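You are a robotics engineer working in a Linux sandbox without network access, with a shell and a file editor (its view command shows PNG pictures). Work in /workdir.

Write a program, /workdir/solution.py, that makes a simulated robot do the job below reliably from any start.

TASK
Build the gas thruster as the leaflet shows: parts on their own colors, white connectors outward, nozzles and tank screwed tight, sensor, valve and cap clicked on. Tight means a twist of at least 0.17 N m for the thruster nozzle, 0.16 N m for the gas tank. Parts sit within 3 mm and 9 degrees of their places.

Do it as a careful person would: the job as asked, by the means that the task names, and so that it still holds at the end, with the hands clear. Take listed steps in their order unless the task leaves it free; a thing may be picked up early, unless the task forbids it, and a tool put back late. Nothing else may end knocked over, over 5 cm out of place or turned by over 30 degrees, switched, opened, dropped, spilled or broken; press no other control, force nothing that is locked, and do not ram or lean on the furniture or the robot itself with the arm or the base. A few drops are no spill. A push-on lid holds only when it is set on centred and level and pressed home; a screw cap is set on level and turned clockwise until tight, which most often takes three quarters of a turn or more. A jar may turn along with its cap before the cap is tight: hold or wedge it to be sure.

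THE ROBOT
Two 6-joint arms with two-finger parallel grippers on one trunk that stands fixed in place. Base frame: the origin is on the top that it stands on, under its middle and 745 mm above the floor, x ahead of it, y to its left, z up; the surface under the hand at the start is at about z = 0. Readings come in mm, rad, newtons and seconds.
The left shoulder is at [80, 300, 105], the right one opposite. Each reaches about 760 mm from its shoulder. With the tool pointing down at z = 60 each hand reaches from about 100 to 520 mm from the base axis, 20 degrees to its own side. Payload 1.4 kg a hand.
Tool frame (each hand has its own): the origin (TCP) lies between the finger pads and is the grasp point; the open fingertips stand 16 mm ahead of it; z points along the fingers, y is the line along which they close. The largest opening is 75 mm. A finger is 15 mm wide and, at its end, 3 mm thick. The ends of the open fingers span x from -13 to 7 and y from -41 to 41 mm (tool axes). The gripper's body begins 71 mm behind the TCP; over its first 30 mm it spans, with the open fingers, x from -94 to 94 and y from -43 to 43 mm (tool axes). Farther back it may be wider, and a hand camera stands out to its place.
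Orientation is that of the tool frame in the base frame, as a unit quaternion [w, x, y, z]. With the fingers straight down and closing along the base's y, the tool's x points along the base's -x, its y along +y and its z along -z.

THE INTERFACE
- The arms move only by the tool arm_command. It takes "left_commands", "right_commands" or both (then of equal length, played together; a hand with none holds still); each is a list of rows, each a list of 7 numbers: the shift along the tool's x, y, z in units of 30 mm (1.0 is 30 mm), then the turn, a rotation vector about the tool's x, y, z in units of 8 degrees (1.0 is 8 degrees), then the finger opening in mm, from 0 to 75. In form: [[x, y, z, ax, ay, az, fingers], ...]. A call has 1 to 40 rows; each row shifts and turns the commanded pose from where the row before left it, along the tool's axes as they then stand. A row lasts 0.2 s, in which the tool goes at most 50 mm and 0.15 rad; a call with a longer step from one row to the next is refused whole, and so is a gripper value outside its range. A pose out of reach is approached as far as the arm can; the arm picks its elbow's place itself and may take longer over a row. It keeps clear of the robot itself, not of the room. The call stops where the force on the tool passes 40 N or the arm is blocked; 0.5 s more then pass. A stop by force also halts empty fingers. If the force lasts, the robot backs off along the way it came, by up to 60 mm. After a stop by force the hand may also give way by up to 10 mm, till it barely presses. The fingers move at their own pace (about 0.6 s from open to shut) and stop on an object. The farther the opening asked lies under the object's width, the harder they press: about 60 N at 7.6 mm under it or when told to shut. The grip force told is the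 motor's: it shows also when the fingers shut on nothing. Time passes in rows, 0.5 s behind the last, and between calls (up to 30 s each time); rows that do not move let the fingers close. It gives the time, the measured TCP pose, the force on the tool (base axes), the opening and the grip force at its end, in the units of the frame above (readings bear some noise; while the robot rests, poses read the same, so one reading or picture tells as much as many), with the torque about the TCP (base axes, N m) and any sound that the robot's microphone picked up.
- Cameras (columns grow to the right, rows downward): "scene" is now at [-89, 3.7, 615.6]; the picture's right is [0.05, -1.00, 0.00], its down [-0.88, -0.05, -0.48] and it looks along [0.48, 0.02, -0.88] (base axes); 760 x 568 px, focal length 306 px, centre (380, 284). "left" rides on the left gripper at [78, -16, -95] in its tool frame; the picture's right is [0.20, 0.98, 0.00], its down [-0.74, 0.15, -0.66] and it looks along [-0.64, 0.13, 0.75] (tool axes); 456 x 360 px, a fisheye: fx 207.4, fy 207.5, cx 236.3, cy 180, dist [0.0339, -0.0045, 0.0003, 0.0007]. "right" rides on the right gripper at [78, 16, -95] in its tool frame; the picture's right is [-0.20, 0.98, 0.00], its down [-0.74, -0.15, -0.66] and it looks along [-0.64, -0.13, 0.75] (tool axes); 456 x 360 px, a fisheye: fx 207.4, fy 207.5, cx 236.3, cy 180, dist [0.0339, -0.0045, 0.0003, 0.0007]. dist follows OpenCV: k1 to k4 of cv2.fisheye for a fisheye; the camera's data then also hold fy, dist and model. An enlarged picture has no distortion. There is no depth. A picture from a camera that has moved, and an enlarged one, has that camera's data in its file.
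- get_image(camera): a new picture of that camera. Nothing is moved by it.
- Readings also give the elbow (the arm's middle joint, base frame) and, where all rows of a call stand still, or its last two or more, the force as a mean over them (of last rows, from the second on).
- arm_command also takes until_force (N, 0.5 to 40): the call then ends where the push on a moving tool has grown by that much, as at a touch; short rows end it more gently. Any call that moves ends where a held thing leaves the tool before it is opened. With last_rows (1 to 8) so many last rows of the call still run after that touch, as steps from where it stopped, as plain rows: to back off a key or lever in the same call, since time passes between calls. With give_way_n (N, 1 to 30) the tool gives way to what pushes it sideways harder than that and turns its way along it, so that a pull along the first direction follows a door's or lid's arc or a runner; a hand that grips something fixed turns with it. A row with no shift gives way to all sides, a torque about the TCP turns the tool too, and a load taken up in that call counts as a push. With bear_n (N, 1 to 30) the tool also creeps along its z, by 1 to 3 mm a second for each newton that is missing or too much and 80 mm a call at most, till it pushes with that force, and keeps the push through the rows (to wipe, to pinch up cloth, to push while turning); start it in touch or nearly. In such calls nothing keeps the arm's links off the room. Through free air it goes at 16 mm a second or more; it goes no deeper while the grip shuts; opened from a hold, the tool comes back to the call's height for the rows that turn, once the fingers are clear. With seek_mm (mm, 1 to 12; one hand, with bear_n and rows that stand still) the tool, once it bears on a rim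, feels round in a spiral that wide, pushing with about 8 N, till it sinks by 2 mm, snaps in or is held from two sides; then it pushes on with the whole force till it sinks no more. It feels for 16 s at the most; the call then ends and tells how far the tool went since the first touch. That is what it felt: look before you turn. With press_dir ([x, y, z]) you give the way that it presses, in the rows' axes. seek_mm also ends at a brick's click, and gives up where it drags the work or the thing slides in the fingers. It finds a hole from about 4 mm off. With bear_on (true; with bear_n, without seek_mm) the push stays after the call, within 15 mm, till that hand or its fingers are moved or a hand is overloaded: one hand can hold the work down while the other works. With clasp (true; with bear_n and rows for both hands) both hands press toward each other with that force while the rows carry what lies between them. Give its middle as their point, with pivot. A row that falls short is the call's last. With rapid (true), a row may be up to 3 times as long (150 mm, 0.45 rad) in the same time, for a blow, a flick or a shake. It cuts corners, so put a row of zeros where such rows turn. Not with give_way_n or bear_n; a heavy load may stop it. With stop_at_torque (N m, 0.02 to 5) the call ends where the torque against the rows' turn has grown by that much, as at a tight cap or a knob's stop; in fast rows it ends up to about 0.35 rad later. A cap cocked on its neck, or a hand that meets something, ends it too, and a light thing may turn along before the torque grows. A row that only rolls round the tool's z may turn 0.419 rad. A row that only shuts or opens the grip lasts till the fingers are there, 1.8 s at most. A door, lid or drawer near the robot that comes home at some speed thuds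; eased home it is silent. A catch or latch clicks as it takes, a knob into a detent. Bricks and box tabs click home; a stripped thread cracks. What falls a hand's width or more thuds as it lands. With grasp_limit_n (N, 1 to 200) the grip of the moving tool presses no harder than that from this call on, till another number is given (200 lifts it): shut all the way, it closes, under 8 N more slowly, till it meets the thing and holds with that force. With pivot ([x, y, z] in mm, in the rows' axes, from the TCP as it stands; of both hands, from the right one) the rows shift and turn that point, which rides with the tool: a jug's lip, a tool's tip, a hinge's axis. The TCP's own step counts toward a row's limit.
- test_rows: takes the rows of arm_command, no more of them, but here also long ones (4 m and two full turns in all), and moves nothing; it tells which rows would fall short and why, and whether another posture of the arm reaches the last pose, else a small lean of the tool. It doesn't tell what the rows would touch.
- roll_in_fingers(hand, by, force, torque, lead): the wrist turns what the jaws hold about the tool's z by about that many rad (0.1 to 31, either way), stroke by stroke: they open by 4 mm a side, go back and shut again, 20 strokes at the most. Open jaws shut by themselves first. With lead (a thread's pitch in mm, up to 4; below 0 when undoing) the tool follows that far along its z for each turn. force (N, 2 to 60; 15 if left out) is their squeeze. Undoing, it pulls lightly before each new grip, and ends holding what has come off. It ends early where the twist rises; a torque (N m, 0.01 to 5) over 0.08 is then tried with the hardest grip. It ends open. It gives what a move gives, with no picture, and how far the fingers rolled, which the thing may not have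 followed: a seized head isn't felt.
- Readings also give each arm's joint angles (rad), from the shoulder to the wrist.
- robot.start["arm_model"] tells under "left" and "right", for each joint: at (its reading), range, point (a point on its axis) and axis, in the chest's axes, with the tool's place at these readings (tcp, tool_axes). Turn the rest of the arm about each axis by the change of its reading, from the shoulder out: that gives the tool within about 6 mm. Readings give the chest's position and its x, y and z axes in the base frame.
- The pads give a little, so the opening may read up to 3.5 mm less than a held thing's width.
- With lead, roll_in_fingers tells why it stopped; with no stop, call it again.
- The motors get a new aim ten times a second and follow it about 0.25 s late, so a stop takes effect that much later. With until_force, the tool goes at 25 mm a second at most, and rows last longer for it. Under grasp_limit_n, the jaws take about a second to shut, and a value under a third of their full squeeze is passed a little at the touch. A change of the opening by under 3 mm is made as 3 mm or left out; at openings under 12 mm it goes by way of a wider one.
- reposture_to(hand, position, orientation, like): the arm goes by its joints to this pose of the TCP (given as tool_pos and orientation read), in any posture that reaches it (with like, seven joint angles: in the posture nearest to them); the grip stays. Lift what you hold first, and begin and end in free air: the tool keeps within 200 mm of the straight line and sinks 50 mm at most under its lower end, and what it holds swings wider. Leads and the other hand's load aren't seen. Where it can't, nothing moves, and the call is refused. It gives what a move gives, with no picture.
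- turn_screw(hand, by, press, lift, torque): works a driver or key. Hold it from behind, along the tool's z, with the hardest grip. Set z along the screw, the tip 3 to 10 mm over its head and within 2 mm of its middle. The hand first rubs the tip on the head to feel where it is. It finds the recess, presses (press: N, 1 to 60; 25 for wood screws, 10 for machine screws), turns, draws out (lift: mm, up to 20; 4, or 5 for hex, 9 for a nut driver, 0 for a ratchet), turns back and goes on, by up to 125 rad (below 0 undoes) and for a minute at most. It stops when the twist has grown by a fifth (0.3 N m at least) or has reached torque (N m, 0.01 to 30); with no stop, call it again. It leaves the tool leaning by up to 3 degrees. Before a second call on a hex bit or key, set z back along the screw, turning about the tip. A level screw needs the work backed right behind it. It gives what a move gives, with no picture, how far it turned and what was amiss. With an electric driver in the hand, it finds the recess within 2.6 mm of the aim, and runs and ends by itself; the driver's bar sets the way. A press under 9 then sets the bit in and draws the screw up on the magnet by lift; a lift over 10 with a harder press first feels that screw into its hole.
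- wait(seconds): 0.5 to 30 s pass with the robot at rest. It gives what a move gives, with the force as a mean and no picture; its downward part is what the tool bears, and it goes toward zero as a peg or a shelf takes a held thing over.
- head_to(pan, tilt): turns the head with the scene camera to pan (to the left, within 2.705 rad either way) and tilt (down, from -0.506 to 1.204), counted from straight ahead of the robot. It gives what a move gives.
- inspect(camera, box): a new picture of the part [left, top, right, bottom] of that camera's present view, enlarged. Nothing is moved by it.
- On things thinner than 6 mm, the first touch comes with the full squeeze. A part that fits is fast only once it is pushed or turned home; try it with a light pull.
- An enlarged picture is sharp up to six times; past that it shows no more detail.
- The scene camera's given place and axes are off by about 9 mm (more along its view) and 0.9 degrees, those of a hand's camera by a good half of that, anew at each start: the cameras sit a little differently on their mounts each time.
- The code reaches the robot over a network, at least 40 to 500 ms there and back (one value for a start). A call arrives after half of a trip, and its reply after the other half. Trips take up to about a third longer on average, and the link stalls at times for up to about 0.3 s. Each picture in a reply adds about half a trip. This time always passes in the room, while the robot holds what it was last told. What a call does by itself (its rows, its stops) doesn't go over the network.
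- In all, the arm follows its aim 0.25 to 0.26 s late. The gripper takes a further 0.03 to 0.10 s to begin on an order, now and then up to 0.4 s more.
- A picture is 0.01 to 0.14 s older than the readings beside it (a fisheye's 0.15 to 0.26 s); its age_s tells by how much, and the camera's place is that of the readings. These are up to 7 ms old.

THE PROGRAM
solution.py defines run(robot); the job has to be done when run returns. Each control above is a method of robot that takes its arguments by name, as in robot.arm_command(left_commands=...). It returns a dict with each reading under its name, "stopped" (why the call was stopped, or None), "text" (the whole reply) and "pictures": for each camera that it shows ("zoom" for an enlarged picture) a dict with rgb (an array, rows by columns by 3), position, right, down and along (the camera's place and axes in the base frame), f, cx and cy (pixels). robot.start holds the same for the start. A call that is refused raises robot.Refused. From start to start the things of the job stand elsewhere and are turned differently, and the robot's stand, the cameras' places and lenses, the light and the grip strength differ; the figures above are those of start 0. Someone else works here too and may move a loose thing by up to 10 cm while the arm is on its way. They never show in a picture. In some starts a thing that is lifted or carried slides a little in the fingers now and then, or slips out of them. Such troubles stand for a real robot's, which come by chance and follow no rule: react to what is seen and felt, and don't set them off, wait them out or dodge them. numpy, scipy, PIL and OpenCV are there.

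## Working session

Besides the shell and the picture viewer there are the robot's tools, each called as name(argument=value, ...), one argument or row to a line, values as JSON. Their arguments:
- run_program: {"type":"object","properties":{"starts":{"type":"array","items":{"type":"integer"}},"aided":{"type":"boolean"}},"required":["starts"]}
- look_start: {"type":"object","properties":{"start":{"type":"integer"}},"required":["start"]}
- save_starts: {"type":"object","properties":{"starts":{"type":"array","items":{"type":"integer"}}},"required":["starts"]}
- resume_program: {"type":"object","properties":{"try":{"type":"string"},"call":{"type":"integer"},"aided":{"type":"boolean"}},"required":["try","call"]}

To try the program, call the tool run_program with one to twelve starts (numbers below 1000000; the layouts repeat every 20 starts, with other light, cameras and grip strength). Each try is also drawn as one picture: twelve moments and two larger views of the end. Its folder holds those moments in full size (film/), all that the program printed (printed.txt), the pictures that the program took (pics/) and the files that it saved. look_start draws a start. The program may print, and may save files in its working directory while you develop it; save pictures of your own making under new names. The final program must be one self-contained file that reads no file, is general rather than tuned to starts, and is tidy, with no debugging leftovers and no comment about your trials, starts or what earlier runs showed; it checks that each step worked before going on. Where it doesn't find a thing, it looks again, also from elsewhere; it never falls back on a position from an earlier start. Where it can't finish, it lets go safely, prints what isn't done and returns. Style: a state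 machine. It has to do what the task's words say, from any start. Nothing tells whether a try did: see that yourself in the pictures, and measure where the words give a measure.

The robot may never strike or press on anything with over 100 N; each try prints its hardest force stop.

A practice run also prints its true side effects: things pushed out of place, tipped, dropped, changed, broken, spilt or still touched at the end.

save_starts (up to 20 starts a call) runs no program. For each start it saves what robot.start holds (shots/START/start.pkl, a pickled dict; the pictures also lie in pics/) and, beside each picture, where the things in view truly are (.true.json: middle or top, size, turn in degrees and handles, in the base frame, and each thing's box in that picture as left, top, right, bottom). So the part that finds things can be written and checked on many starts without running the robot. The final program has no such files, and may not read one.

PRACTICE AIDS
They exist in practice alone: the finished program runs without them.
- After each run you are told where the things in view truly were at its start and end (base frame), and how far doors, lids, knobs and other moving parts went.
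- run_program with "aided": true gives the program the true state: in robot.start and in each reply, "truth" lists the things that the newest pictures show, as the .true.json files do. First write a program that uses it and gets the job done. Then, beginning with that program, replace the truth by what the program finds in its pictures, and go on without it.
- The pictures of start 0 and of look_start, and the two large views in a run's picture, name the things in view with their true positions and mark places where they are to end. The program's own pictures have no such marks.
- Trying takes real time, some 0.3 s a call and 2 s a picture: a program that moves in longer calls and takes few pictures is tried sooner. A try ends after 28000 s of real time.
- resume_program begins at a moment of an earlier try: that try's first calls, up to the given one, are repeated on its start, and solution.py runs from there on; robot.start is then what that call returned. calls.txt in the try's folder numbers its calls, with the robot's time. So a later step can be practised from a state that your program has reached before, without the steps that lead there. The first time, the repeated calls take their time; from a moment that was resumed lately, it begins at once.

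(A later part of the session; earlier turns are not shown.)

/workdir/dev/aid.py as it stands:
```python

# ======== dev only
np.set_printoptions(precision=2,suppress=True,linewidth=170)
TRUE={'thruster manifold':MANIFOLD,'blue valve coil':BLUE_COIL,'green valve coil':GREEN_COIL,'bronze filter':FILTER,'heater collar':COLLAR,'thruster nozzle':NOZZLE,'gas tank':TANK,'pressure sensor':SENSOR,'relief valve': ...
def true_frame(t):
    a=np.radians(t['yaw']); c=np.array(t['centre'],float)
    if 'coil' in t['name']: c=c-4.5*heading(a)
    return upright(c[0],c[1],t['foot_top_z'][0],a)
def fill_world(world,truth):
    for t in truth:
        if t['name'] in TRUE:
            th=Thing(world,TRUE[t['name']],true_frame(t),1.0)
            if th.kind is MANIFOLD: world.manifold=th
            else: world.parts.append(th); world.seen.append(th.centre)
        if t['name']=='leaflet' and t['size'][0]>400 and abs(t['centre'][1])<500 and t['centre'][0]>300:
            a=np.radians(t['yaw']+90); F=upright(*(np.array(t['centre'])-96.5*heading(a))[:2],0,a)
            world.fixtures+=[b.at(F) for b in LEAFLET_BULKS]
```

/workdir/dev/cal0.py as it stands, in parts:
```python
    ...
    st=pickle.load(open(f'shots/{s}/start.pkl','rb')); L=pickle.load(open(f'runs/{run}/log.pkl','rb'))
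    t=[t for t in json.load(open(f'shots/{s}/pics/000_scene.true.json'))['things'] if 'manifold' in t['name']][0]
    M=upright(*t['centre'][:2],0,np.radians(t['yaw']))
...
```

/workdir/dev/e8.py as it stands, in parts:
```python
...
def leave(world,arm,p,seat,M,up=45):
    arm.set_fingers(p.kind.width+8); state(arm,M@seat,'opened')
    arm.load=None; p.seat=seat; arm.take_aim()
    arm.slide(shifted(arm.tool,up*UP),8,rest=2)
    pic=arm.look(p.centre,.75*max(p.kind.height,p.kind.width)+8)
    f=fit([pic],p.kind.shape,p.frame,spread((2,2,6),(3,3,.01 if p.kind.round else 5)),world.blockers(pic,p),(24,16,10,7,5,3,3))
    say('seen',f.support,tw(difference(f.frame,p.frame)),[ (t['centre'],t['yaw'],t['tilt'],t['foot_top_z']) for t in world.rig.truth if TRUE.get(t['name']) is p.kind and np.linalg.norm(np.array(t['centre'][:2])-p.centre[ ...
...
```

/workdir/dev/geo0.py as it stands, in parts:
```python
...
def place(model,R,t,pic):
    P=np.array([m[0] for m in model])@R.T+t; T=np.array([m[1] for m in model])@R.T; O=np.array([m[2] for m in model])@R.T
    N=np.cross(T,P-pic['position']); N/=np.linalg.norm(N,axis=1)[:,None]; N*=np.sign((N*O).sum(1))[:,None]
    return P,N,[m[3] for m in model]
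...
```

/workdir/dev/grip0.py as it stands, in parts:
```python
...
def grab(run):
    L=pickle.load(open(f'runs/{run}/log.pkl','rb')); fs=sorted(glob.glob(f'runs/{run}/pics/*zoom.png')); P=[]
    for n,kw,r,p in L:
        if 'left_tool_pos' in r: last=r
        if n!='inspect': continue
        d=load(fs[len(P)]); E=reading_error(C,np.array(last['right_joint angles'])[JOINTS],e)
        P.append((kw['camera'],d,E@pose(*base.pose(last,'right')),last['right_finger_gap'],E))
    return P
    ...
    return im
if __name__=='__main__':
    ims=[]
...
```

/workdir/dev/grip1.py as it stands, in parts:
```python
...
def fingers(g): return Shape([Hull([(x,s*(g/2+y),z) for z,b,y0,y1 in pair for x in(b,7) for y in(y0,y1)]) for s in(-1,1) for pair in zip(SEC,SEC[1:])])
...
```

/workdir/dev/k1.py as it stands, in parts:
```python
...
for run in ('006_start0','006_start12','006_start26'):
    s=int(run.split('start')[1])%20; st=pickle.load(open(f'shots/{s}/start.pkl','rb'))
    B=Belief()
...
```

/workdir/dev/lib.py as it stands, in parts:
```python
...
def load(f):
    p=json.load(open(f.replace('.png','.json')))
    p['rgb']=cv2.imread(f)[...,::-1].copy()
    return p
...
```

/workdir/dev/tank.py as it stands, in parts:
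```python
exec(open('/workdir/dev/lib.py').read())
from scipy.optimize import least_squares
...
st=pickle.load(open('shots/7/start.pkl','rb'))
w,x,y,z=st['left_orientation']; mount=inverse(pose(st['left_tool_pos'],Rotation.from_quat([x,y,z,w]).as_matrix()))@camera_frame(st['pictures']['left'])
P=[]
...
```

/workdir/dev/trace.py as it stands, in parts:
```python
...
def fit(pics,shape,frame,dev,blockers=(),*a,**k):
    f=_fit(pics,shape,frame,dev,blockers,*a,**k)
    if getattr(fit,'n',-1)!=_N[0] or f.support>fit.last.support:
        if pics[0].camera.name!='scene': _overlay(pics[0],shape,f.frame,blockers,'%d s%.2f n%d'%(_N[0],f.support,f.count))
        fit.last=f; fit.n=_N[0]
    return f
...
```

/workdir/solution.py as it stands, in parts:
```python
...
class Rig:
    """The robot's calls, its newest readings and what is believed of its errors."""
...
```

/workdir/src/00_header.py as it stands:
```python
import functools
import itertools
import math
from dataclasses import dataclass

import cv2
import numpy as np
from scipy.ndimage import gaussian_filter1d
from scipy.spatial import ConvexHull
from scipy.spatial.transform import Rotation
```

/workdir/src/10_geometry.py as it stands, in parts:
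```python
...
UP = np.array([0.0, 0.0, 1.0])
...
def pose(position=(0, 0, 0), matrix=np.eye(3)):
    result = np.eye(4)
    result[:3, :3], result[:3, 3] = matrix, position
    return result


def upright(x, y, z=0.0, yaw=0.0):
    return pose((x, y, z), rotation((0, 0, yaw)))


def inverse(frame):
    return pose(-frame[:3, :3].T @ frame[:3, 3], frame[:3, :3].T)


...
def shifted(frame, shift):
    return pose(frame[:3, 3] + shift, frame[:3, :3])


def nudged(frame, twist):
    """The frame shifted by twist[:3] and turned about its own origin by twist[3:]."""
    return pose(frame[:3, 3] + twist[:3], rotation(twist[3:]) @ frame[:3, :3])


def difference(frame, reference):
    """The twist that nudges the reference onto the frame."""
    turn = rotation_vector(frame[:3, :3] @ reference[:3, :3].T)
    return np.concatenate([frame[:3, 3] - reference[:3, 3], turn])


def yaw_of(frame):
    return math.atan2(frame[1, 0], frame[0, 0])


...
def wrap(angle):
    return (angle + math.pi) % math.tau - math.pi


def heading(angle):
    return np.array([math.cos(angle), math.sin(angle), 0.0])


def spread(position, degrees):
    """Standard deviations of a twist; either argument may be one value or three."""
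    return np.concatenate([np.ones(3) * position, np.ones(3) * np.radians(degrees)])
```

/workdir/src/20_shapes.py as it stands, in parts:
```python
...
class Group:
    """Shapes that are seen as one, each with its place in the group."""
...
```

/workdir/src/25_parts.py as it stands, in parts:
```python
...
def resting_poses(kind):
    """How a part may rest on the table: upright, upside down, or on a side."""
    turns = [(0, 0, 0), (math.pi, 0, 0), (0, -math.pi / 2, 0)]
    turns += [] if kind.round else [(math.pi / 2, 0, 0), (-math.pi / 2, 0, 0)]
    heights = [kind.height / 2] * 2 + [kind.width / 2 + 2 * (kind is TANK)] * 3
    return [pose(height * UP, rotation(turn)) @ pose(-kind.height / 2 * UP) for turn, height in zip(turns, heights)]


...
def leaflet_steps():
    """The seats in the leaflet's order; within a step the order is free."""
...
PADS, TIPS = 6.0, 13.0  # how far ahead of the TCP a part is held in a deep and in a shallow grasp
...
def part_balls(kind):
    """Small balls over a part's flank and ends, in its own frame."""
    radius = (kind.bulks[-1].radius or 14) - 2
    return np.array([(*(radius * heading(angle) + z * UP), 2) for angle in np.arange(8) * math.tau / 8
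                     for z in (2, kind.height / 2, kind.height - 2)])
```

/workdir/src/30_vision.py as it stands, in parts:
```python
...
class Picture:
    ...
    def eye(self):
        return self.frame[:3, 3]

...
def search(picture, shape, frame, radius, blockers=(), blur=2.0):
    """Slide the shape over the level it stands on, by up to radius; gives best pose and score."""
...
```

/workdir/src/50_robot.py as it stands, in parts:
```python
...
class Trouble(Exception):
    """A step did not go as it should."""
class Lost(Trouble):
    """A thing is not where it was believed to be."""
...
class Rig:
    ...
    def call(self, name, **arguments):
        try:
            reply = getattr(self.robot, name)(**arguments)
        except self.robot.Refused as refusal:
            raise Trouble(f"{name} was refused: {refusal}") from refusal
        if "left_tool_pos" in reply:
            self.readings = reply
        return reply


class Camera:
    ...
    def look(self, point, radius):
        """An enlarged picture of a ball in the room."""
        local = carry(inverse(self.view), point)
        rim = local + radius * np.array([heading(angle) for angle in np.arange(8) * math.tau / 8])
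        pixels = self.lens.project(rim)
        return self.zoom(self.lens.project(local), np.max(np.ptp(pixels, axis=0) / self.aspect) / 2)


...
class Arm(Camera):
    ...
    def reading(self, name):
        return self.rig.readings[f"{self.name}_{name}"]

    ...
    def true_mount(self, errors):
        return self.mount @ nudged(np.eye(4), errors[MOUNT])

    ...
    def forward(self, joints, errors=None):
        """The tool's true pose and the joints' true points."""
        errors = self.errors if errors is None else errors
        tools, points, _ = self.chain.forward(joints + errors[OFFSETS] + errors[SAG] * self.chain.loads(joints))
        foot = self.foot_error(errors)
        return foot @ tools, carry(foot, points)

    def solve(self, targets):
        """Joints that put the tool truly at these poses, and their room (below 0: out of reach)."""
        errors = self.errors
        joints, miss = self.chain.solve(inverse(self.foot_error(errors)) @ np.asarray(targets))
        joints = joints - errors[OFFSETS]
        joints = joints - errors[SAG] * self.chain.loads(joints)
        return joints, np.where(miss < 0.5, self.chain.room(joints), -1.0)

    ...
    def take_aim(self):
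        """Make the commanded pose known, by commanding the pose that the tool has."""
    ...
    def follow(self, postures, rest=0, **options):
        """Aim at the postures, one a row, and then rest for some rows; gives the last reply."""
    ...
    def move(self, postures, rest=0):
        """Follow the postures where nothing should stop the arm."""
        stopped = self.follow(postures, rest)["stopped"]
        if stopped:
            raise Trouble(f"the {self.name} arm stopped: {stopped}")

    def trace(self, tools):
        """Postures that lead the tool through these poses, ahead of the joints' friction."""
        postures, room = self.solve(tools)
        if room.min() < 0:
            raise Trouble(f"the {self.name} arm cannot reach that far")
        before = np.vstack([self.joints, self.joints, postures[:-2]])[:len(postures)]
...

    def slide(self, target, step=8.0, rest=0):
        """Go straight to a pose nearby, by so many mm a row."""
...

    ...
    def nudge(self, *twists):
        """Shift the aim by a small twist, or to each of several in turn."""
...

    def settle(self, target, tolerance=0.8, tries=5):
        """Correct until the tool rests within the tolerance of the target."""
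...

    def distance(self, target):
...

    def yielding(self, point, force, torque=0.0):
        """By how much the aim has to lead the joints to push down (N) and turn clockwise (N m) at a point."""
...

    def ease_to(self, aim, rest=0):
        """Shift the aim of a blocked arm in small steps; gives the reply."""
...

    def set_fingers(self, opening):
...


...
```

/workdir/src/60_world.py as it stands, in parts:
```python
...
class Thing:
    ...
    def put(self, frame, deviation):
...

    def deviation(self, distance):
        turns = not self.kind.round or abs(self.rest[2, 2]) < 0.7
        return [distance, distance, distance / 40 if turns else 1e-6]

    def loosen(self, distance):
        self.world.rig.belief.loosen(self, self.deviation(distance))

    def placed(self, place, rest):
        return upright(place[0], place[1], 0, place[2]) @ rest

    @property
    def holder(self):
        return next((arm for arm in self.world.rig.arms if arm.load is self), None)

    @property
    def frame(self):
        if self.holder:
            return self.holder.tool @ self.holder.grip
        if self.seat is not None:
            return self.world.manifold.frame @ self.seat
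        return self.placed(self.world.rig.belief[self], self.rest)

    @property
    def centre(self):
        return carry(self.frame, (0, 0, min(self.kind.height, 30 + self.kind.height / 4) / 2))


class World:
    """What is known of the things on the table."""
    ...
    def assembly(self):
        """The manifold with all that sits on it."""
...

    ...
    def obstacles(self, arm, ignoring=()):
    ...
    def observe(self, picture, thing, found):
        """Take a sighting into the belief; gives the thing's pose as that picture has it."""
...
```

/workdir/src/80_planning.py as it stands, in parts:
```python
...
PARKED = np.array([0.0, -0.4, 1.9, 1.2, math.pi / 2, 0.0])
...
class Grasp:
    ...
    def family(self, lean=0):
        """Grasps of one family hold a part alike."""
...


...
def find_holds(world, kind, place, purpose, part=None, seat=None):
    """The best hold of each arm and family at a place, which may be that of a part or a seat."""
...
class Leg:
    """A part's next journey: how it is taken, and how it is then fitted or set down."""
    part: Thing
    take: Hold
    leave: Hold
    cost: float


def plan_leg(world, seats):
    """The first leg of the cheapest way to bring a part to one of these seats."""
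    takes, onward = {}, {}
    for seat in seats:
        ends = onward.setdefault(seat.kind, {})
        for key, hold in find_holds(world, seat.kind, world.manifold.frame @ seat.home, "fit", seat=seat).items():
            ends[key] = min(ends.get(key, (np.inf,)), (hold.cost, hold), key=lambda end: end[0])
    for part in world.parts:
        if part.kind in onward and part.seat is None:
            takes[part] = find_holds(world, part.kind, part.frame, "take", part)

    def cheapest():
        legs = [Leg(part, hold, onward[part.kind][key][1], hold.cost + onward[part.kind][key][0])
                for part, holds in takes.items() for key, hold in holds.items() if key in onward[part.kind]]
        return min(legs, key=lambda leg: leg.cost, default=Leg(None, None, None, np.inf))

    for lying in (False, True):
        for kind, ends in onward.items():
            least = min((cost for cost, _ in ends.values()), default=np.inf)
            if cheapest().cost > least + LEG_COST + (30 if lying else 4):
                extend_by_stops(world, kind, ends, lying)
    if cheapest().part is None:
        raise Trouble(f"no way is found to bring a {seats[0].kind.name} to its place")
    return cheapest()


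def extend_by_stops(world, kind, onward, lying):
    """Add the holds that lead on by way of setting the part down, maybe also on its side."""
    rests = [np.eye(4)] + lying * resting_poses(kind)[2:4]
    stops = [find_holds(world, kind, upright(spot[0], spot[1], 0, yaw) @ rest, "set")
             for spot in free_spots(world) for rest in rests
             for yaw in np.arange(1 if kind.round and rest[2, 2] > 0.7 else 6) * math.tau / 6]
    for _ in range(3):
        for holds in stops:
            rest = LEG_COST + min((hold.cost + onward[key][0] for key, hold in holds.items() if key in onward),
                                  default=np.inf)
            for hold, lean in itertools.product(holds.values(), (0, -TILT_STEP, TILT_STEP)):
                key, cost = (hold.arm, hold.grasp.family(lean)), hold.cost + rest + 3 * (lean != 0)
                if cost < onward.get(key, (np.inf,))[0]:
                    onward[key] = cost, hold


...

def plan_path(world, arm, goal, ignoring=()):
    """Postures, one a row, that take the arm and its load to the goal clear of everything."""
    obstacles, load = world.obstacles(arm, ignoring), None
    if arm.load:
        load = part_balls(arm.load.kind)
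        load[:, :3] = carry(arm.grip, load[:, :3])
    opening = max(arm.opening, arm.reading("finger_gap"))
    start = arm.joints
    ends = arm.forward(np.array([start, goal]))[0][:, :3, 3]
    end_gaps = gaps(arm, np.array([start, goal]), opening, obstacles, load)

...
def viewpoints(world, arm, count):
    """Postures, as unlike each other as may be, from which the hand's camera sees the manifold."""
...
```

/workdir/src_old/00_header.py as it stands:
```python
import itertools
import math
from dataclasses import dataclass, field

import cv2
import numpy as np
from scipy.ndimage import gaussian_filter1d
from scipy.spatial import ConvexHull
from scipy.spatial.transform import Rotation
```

```bash
cd /workdir; sed -i 's/^import functools/import copy\nimport functools/' src/00_header.py
cat > src/65_sighting.py <<'E'
# ---------------------------------------------------------------- sighting known things

def sight(world, picture, thing, radius, tilt=1.0):
    """Fit a thing within radius of where it is believed to be; None if it isn't there."""
    shape = world.assembly() if thing is world.manifold else thing.kind.shape
    blockers, frame, best = world.blockers(picture, thing), thing.frame, None
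    for turn in (0, 0.06, -0.06, 0.15, -0.15, 0.28, -0.28) if thing.turns else (0,):
        start, _ = search(picture, shape, nudged(frame, np.array([0, 0, 0, 0, 0, turn])), radius, blockers, 3.0)
        deviation = spread((radius, radius, 1 + 3 * tilt), (tilt, tilt, 5 if thing.turns else 0.01))
        found = fit([picture], shape, start, deviation, blockers, (14, 10, 7, 5, 3, 3))
        best = found if best is None or found.count > best.count else best
        if best.support > 0.72:
            break
    return best if best.support > 0.5 and best.count >= 25 else None


def check(world, arm, thing, radius=8.0, tilt=0.5):
    """Look at a thing with a hand's camera; gives its pose as seen from there."""
    size = 105 if thing is world.manifold else 0.75 * max(thing.kind.height, thing.kind.width)
    picture = arm.look(thing.centre, size + radius)
    found = sight(world, picture, thing, radius, tilt)
    frame = found and world.observe(picture, thing, found)
    if frame is None:
        raise Lost(thing)
    return frame


def check_load(arm):
    """Measure how the load sits in the fingers."""
    part, tool = arm.load, arm.tool
    picture = arm.look(part.centre, 0.7 * max(part.kind.height, part.kind.width) + 5)
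    picture.frame = arm.true_mount(arm.errors)
    blockers = [(shape, inverse(tool) @ frame) for shape, frame in arm.blockers()]
    centre = pose((0, 0, part.kind.height / 2))
    shape, prior, down = Group([(part.kind.shape, inverse(centre))]), arm.grip @ centre, -tool[2, :3]
    deviation = spread((1.5, 0.7, 2), (1, 4, 1.5))
    fits = [fit([picture], shape, nudged(prior, np.array([*(slide * down), 0, pitch, 0])), deviation, blockers,
                (10, 7, 5, 3, 3), prior) for slide in (0, 1.5, 3, 5, 8) for pitch in (0, -0.07, 0.07)]
    found = max(fits, key=lambda one: one.support - 0.02 * np.linalg.norm(difference(one.frame, prior) / deviation))
    if found.support < 0.45:
        raise Trouble(f"the {part.kind.name} does not sit in the fingers as it should")
    arm.grip = found.frame @ inverse(centre)


def check_seat(world, arm, part, seat):
    """Measure how a part sits on its seat; gives the twist that it is off by."""
    world.manifold.loosen(4)
    manifold = check(world, arm, world.manifold, 12)
    picture = arm.look(part.centre, 0.75 * max(part.kind.height, part.kind.width) + 6)
    home, blockers = manifold @ seat.home, world.blockers(picture, part)
    deviation = spread((0.6, 0.6, 4), (2, 2, 5 if part.turns else 0.01))
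    fits = [fit([picture], part.kind.shape, shifted(home, height * UP), deviation, blockers, (14, 10, 7, 5, 3, 3))
            for height in {0, 2, 4, 6, 9, round(part.seat[2, 3] - seat.home[2, 3]), seat.guide}]
    found = max(fits, key=lambda one: one.support * min(one.count, 60))
    if found.support < 0.45:
        raise Lost(part, "is not on its seat")
    part.seat = inverse(manifold) @ found.frame
    return difference(part.seat, seat.home)


E
cat > src/85_handling.py <<'E'
# ---------------------------------------------------------------- handling

LIGHT, FIRM = 5.0, 12.0  # mm by which the aim lies under the tool when it bears on something


def go(world, arm, posture):
    """Take the arm to a posture by a clear way."""
    arm.move(plan_path(world, arm, posture), rest=2)
    if np.abs(arm.joints - posture).max() > 0.06:
        arm.take_aim()
        raise Trouble(f"the {arm.name} arm fell short")


def travel(world, arm, tool):
    joints, room = arm.solve([tool])
    if room[0] < 0:
        raise Trouble(f"the {arm.name} arm cannot reach that far")
    go(world, arm, joints[0])


def park(world, arm, swing=None):
    """Fold the arm up over its foot, turned outward by swing or about as it stands."""
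    posture = PARKED.copy()
    outward = np.sign(arm.chain.foot[1]) * arm.chain.axes[0, 2]
    posture[0] = outward * (np.clip(outward * arm.joints[0], 0, 1.5) if swing is None else swing)
    if np.abs(arm.joints - posture).max() > 0.06:
        go(world, arm, posture)


def calibrate(world, arm):
    """Learn an arm's errors from looks at the manifold; gives how many of them saw it."""
    seen = 0
    for posture in viewpoints(world, arm, 8):
        try:
            go(world, arm, posture)
            check(world, arm, world.manifold, *((40, 4) if seen < 1 else (20, 2)))
            seen += 1
        except Trouble:
            continue
    return seen


def close_on(arm, part, grasp):
    """Shut the fingers on a part; they square it and centre it between them."""
    arm.set_fingers(0)
    if not grasp.width - 5 < arm.reading("finger_gap") < grasp.width + 2:
        raise Lost(part, "did not come between the fingers")
    grip = inverse(arm.tool) @ part.frame @ pose(grasp.point)
    closing = grip[:3, :3] @ heading(math.radians(grasp.spin + 90))
    grip = nudged(grip, np.array([0, -grip[1, 3], 0, *np.cross(closing, (0, 1, 0))]))
    arm.load, arm.grip = part, grip @ pose(-grasp.point)


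def take(world, part, hold):
    """Go to a part and grip it."""
    arm = hold.arm
    arm.opening = hold.opening
    travel(world, arm, shifted(hold.tool, hold.way))
    check(world, arm, world.manifold if hold.seat else part, 12)
    tool = part.frame @ hold.grasp.frame
    if arm.distance(shifted(tool, hold.way)) > 3:
        arm.slide(shifted(tool, hold.way))
    arm.slide(shifted(tool, 0.3 * hold.way))
    arm.slide(tool, 4.0)
    arm.settle(tool)
    if arm.distance(tool) > 4:
        raise Lost(part, "or something by it is in the way of the fingers")
    close_on(arm, part, hold.grasp)


def lift(arm, way):
    tool = arm.tool
    arm.slide(shifted(tool, 8 * UP), 4.0)
    arm.slide(shifted(tool, way), 10.0, rest=2)


def let_go(arm, opening):
    """Stop bearing on the load and open the fingers."""
    arm.ease_to(arm.joints)
    arm.load = None
    arm.set_fingers(opening)


def foot_offset(arm, target):
    """Where the load's foot is, from where it would be with the tool at the target."""
    return ((arm.tool - target) @ arm.grip)[:3, 3]


def sink(arm, target, bottom, push=LIGHT, play=np.inf, patience=2):
    """Lower the load toward a target till it is down to bottom or rests; gives its height over the target.

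    It goes down only while it is within play of the target's axis."""
    stalls, before = 0, np.inf
    for _ in range(45):
        foot, lead = foot_offset(arm, target), arm.lead
        stalls = stalls + 1 if lead[2] < 1 - push and foot[2] > before - 0.4 else 0
        if foot[2] <= bottom or stalls > patience:
            break
        twist = CORRECTION * difference(shifted(target, foot[2] * UP), arm.tool)
        twist = np.clip(lead + twist, -spread(5, 2), spread(5, 2)) - lead
        ready = math.hypot(foot[0], foot[1]) < play or lead[2] < 1.7 - push
        twist[2], before = max(-0.3 * push * ready, -push - lead[2]), foot[2]
        arm.nudge(twist)
    return foot[2]


def set_down(world, hold):
    """Stand or lay the load on the table at a hold's place."""
    arm, part = hold.arm, hold.arm.load
    lowest = carry(hold.tool @ arm.grip, part_balls(part.kind)[:, :3])[:, 2].min() - 2
    tool = shifted(hold.tool, -lowest * UP)
    travel(world, arm, shifted(tool, hold.way))
    arm.slide(shifted(tool, 10 * UP))
    arm.slide(shifted(tool, 3 * UP), 3.0)
    sink(arm, tool, -6, patience=0)
    shift = (arm.tool @ arm.grip - hold.place)[:3, 3] * (1, 1, 0)
    let_go(arm, hold.opening)
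    part.put(shifted(hold.place, shift), 3.0)
    arm.slide(shifted(arm.tool, hold.way), rest=2)
    check(world, arm, part, 10)


E
cat > src/87_fitting.py <<'E'
# ---------------------------------------------------------------- fitting

CLICK_FORCES = (11, 17, 23, 28, 32)  # N
RUNNING_TORQUE, TIGHT_TORQUE, TIGHTENING_TORQUE = 0.15, 0.27, 0.4  # N m, with the joints' friction
THREAD_TURNS = 4


def seated_tool(arm, manifold, seat):
    return manifold @ seat.home @ inverse(arm.grip)


def line_up(world, arm, seat):
    """Hold the load over its seat and look at both; gives the tool's pose with the load at home."""
    for _ in range(3):
        check_load(arm)
        target = seated_tool(arm, check(world, arm, world.manifold, 12), seat)
        if arm.distance(shifted(target, seat.entry * UP)) < 5:
            break
        arm.slide(shifted(target, seat.entry * UP), rest=2)
    return target


def stir(arm, radius):
    """Lead the load once round in a circle, so that it may drop into place."""
    turns = np.linspace(0, math.tau + 1.2, 16)
    arm.nudge(*[np.array([*(min(turn / 0.8, 1) * radius * heading(turn)), 0, 0, 0]) for turn in turns], np.zeros(6))


def enter(world, arm, seat):
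    """Lower the load onto its stem or stud, or into its bore, as far as it goes freely."""
    target, inside = line_up(world, arm, seat), seat.guide - 2.5
    arm.slide(shifted(target, (seat.guide + 4) * UP), 3.0)
    height = sink(arm, target, inside, play=0.55)
    if inside < height < seat.guide + 2.5:
        # It rests on the rim, so its height is known, and with that its distance from the camera.
        ray = (arm.tool @ arm.grip - arm.view)[:3, 3]
        target = shifted(target, ray * (height + 0.4 - seat.guide) / ray[2])
        height = sink(arm, target, inside, patience=3)
    for radius in (2.5, 3.5, 4.5):
        if height > inside:
            stir(arm, radius)
            height = sink(arm, target, inside, patience=0)
    if height > inside:
        raise Trouble(f"the {seat.kind.name} does not find its seat")
    target = shifted(target, foot_offset(arm, target) * (1, 1, 0))
    for _ in range(2):
        height = sink(arm, target, seat.loose - 3, FIRM, patience=0)
        if height < seat.loose + 1.5:
            return
        stir(arm, 3.0)
    raise Trouble(f"the {seat.kind.name} jams {height:.0f} mm over its seat")


def comes_off(arm):
    """Try the load with a light pull; if it follows, it stays lifted."""
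    arm.ease_to(arm.joints)
    tool, joints = arm.tool, arm.joints
    arm.slide(shifted(tool, 6 * UP), 2.0, rest=1)
    if arm.tool[2, 3] > tool[2, 3] + 3:
        return True
    arm.ease_to(joints)
    return False


def click(arm):
    """Press the load home, harder by degrees, until it is heard to snap."""
    joints, foot = arm.joints, arm.load.frame[:3, 3]
    for force in CLICK_FORCES:
        reply = arm.ease_to(joints + arm.yielding(foot, force), rest=2)
        snapped = "snap" in str(reply.get("heard"))
        if snapped or reply["stopped"]:
            break
    arm.ease_to(joints)
    if not snapped:
        raise Trouble(f"the {arm.load.kind.name} does not click")


def round_axis(tool, axis, angles):
    """The tool's poses when it is turned clockwise round an upright axis."""
    return [pose(axis) @ upright(0, 0, 0, -angle) @ pose(-axis) @ tool for angle in angles]


def tighten(arm, axis):
    """Bear down, so that the manifold stays, and twist; tells whether the load holds against it."""
    held = 0
    for _ in range(8):
        arm.ease_to(arm.joints + arm.yielding(axis, 9, TIGHTENING_TORQUE), rest=3)
        held += arm.reading("wrist_torque")[2] > TIGHT_TORQUE
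        if held == 2:
            break
    arm.ease_to(arm.joints)
    return held == 2


def screw(arm, hold):
    """Turn the load down its thread, stroke by stroke, until it is tight."""
    part, seat = arm.load, hold.seat
    arm.ease_to(arm.joints)
    start, axis, turns, engaged = arm.tool, part.frame[:3, 3], 0.0, False
    while turns < THREAD_TURNS + 2.5:
        before = arm.tool
        step = 0.12 if turns < THREAD_TURNS - 0.8 else 0.07
        angles = np.linspace(0, hold.stroke, math.ceil(hold.stroke / step) + 1)
        tools = round_axis(shifted(before, (-1.5 if engaged else -7) * UP), axis, angles)
        stopped = arm.follow(arm.trace(tools), stop_at_torque=RUNNING_TORQUE)["stopped"]
        swept = wrap(-yaw_of(arm.tool @ inverse(before)) - 1) + 1
        turns += swept / math.tau
        if not engaged and turns > 0.35:
            if comes_off(arm):
                raise Trouble(f"the thread of the {part.kind.name} does not take")
            engaged = True
        let_go(arm, hold.opening)
        back = shifted(start, -seat.pitch * min(turns, THREAD_TURNS) * UP)
        arm.move(arm.trace(round_axis(back, axis, np.linspace(swept, 0, math.ceil(abs(swept) / 0.13) + 2)[1:])))
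        arm.settle(back, 1.0, 3)
        close_on(arm, part, hold.grasp)
        if stopped and tighten(arm, axis):
            return
    raise Trouble(f"the {part.kind.name} does not come tight")


E
cat > src/90_job.py <<'E'
# ---------------------------------------------------------------- the job

PATIENCE = 14  # troubles in a row after which the job is given up


class Job:
    """The state machine. Each state is a method that does one thing and returns the next state."""

    def __init__(self, robot):
        self.world = World(Rig(robot))
        self.steps = leaflet_steps()  # the seats that are still to be done
        self.begun = None  # a part that is on its seat but not yet home, with that seat
        self.leg, self.calibrated = None, set()
        self.trouble, self.troubles = None, 0

    def run(self):
        state = self.look_round
        while state:
            try:
                state = state()
            except Trouble as trouble:
                print(f"Trouble: {trouble}.")
                self.trouble, self.troubles = trouble, self.troubles + 1
                state = self.recover if self.troubles < PATIENCE else self.give_up

    @property
    def arm(self):
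        return self.leg.take.arm

    def look_round(self):
        self.leg = None
        for arm in self.world.rig.arms:
            park(self.world, arm)
        survey(self.world, [seat.kind for step in self.steps for seat in step])
        return self.choose if self.steps else self.finish

    def choose(self):
        self.leg = plan_regrip(self.world, *self.begun) if self.begun else plan_leg(self.world, self.steps[0])
        return self.fetch if self.arm in self.calibrated else self.learn_arm

    def learn_arm(self):
        if calibrate(self.world, self.arm) < 5:
            raise Lost(self.world.manifold, f"is not seen well by the {self.arm.name} hand")
        self.calibrated.add(self.arm)
        return self.look_round

    def fetch(self):
        leg, arm = self.leg, self.arm
        take(self.world, leg.part, leg.take)
        if self.begun:
            return self.lift_off if comes_off(arm) else self.fasten
        lift(arm, leg.take.way)
        check_load(arm)
        return self.carry if leg.leave.seat else self.set_aside

    def set_aside(self):
        self.leg.adopt(self.leg.leave)
        set_down(self.world, self.leg.leave)
        return self.look_round

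    def carry(self):
        seat = self.leg.leave.seat
        self.leg.adopt(self.leg.leave)
        travel(self.world, self.arm, shifted(seated_tool(self.arm, self.world.manifold.frame, seat), seat.entry * UP))
        return self.insert

    def insert(self):
        seat, part = self.leg.leave.seat, self.leg.part
        self.leg.tries += 1
        enter(self.world, self.arm, seat)
        part.seat, self.begun = shifted(seat.home, seat.loose * UP), (part, seat)
        return self.fasten

    def fasten(self):
        part, seat = self.begun
        if seat.pitch:
            screw(self.arm, self.leg.leave)
        elif seat.loose:
            click(self.arm)
        part.seat = seat.home
        let_go(self.arm, self.leg.leave.opening)
        self.arm.slide(shifted(self.arm.tool, self.leg.leave.way), rest=2)
        return self.verify

    def verify(self):
        part, seat = self.begun
        off = check_seat(self.world, self.arm, part, seat)
        if np.linalg.norm(off[:3]) > 2.2 or np.linalg.norm(off[3:]) > math.radians(7):
            raise Trouble(f"the {part.kind.name} is not home")
        self.steps[0].remove(seat)
        self.steps = [step for step in self.steps if step]
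        self.begun, self.troubles = None, 0
        return self.look_round

    def lift_off(self):
        """Take the load up from its seat, to try anew."""
        seat, part = self.leg.leave.seat, self.leg.part
        part.seat, self.begun = None, None
        height = foot_offset(self.arm, seated_tool(self.arm, self.world.manifold.frame, seat))[2]
        self.arm.slide(shifted(self.arm.tool, max(seat.entry - height, 0) * UP), 4.0, rest=2)
        self.world.manifold.loosen(4)
        return self.insert if self.leg.tries < 3 else self.put_back

    def put_back(self):
        """Set the load down on the table, to take it anew."""
        self.world.snags.append(self.leg.leave.tool)
        hold = plan_stop(self.world, self.leg)
        self.leg.adopt(hold)
        set_down(self.world, hold)
        return self.look_round

    def recover(self):
        """After a trouble: see what the hand holds, and get it clear."""
        leg, lost = self.leg, getattr(self.trouble, "thing", None)
        if leg is None:
            return self.look_round
        arm = self.arm
        if lost is leg.part:
            arm.load = None
            if not self.begun:
                self.world.parts.remove(lost)
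        if arm.load and self.begun and not comes_off(arm):
            let_go(arm, leg.leave.opening)
        if arm.load:
            over_seat = leg.leave.seat and leg.tries and lost is None
            return self.lift_off if over_seat else self.put_back
        self.leg = None
        self.world.snags.append(leg.take.tool)
        arm.ease_to(arm.joints)
        arm.set_fingers(max(leg.take.opening, arm.reading("finger_gap") + 6))
        arm.slide(shifted(arm.tool, -60 * arm.tool[:3, 2]))
        return self.look_round

    def finish(self):
        print("The thruster is built.")

    def give_up(self):
        print("Not done:", ", ".join(seat.kind.name for step in self.steps for seat in step))


def run(robot):
    Job(robot).run()
E
python3 - <<'E'
s=open('/workdir/src/60_world.py').read()
s=s.replace('''    def deviation(self, distance):
        turns = not self.kind.round or abs(self.rest[2, 2]) < 0.7
        return [distance, distance, distance / 40 if turns else 1e-6]
''','''    @property
    def turns(self):
        """Whether it looks different when it is turned on the spot."""
        return not self.kind.round or (self.seat is None and abs(self.rest[2, 2]) < 0.7)

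    def deviation(self, distance):
        return [distance, distance, distance / 40 if self.turns else 1e-6]
''')
open('/workdir/src/60_world.py','w').write(s)
s=open('/workdir/src/80_planning.py').read()
s=s.replace('''    @property
    def tool(self):
        return self.place @ self.grasp.frame

''','''    @property
    def tool(self):
        return self.place @ self.grasp.frame

    @property
    def opening(self):
        return self.grasp.opening - (4 if self.seat else 0)

''')
s=s.replace('''    leave: Hold
    cost: float
''','''    leave: Hold
    cost: float = 0.0
    tries: int = 0  # at entering the seat
    spin: int = None  # the side from which the part counts as held

    def adopt(self, hold):
        """A round part is alike from all sides, so let it count as held from the side that a hold has."""
        if self.part.kind.round:
            turn = (self.take.grasp.spin if self.spin is None else self.spin) - hold.grasp.spin
            hold.arm.grip, self.spin = hold.arm.grip @ upright(0, 0, 0, math.radians(turn)), hold.grasp.spin
''')
s=s.replace('''def extend_by_stops(world, kind, onward, lying):
    """Add the holds that lead on by way of setting the part down, maybe also on its side."""
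    rests = [np.eye(4)] + lying * resting_poses(kind)[2:4]
    stops = [find_holds(world, kind, upright(spot[0], spot[1], 0, yaw) @ rest, "set")
             for spot in free_spots(world) for rest in rests
             for yaw in np.arange(1 if kind.round and rest[2, 2] > 0.7 else 6) * math.tau / 6]
    for _ in range(3):
''','''def plan_regrip(world, part, seat):
    """How to take hold again of a part that is on its seat."""
    holds = find_holds(world, part.kind, part.frame, "fit", part, seat)
    if not holds:
        raise Trouble(f"the {part.kind.name} cannot be gripped on its seat")
    hold = min(holds.values(), key=lambda one: one.cost)
    return Leg(part, hold, hold)


def plan_stop(world, leg):
    """Where to set down the part of a leg that cannot be gone on with."""
    key = leg.take.arm, leg.take.grasp.family()
    holds = [stop[key] for stop in find_stops(world, leg.part.kind, False) if key in stop]
    return min(holds, key=lambda hold: hold.cost, default=leg.take)


def find_stops(world, kind, lying):
    """For places where a part may be set down, maybe also on its side, the holds that it has there."""
    rests = [np.eye(4)] + lying * resting_poses(kind)[2:4]
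    return [find_holds(world, kind, upright(spot[0], spot[1], 0, yaw) @ rest, "set")
            for spot in free_spots(world) for rest in rests
            for yaw in np.arange(1 if kind.round and rest[2, 2] > 0.7 else 6) * math.tau / 6]


def extend_by_stops(stops, onward):
    """Add the holds that lead on by way of setting the part down."""
    for _ in range(3):
''')
s=s.replace('extend_by_stops(world, kind, ends, lying)','extend_by_stops(find_stops(world, kind, lying), ends)')
s=s.replace('''def plan_path(world, arm, goal, ignoring=()):''','def plan_path(world, arm, goal):').replace("obstacles, load = world.obstacles(arm, ignoring), None","obstacles, load = world.obstacles(arm), None")
open('/workdir/src/80_planning.py','w').write(s)
E
cat > dev/p0.py <<'E'
exec(open('/workdir/dev/lib.py').read()); exec(open('/workdir/dev/aid.py').read())
import time
def offline(s):
    class R: start=pickle.load(open(f'shots/{s}/start.pkl','rb'))
    rig=Rig(R); w=World(rig); T=json.load(open(f'shots/{s}/pics/000_scene.true.json'))['things']
    fill_world(w,T); return w
def set_offline(a,q):
    T=a.chain.forward(q)[0]; x,y,z,ww=Rotation.from_matrix(T[:3,:3]).as_quat()
    a.rig.readings={**a.rig.readings,a.name+'_tool_pos':T[:3,3],a.name+'_orientation':[ww,x,y,z],a.name+'_joint angles':np.insert(q,2,0)}
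def park_offline(w):
    for a in w.rig.arms: set_offline(a,PARKED)
def hs(h): return f'{h.arm.name[0]}{h.grasp.tilt}'+('x' if h.grasp.across else '')+('s' if h.grasp.slant else '')+('t' if h.grasp.depth!=PADS else '')+(f'/{np.degrees(h.stroke):.0f}' if h.stroke else '')
def simulate(w,steps):
    out=[]
    for step in steps:
        n=0
        while step:
            for k in {x.kind for x in step}:
                if not any(p.kind is k and p.seat is None for p in w.parts): step[:]=[x for x in step if x.kind is not k]; out.append('absent '+k.name)
            if not step: break
            try: leg=plan_leg(w,step)
            except Trouble as e: out.append('NONE:'+step[0].kind.name); step.pop(0); continue
            out.append(f'{leg.part.kind.name[:2]}:{hs(leg.take)}'+('' if leg.leave.seat else '>'+('LIE' if leg.leave.place[2,2]<.7 else 'SET'))+(f'/{np.degrees(leg.leave.stroke):.0f}' if leg.leave.stroke else '')+f'({leg.cost:.0f})')
            if leg.leave.seat: leg.part.seat=leg.leave.seat.home; step.remove(leg.leave.seat); n=0
            else:
                leg.part.put(leg.leave.place,1); n+=1
                if n>4: out.append('LOOP'); step.pop(0); n=0
    return out
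if __name__=='__main__':
  for s in map(int,sys.argv[1:]):
    w=offline(s); park_offline(w); t=time.time()
    out=simulate(w,leaflet_steps()); print(s,'%.0fs'%(time.time()-t),*out,flush=True)
E
export OPENBLAS_NUM_THREADS=1; (python3 dev/p0.py 0 2 5 7 > /tmp/a.txt 2>&1 &) ; timeout 550 python3 dev/p0.py 13 16 14; cat /tmp/a.txt
```

```text
13 29s bl:r0(3) bl:r0x(7) gr:r18>SET(13) gr:r18(6) NONE:green coil no:r0/150(5) no:r0/135(5) no:r27/105(8) no:r18/105(8) va:r0(3) se:r0(3) ca:r0(6) fi:r0(3) ta:r36/120(12) NONE:collar
16 17s bl:r0(3) bl:r9(4) gr:r36>SET(13) gr:r0(3) gr:r27x>SET(15) gr:r0(3) no:r0/150(5) no:r0/135(5) no:r9/120(6) no:r9/105(7) absent cap se:r0(4) va:r0(4) fi:r0(2) ta:r18/135(5) co:r-9(4)
14 10s gr:r0(3) bl:r0(3) bl:l9(4) gr:r0(4) no:r0/150(5) no:r0/150(5) no:r0/150(5) no:r36/90(13) se:r0(3) va:r0(3) ca:r0(5) fi:r0(2) ta:r27/150(8) co:r0(3)
0 10s bl:l0(3) bl:l0(3) gr:r0s(6) gr:l9x(9) no:l0/150(5) no:l0/150(5) no:l0/135(5) no:r18/120(7) va:l0(3) se:l0(3) ca:r9(4) fi:l0(2) ta:l27/150(7) co:r18(6)
2 9s bl:l0(3) gr:l0(3) gr:l0(3) bl:l0(4) no:l0/150(5) no:l0/150(5) no:l0/150(5) no:l0/150(5) se:l0(3) va:l0(3) ca:r0(6) fi:l0(2) ta:r18/135(6) co:r9(3)
5 13s gr:r0(3) bl:r0(3) gr:r18(6) bl:l-45>SET(16) bl:r0(3) no:r0/150(5) no:r0/150(5) no:r0/150(5) no:r0/150(6) se:r0(3) va:r0(4) ca:r0(4) fi:r0(2) ta:r0/150(4) co:r36(9)
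7 9s bl:l0(3) gr:l0(3) bl:l0(3) gr:l0x(7) no:l0/150(5) no:l0/135(5) no:l0/150(5) no:l9/120(6) va:l0(3) se:l0(3) ca:l0(6) fi:l0(2) ta:l18/135(6) co:l0(3)
```

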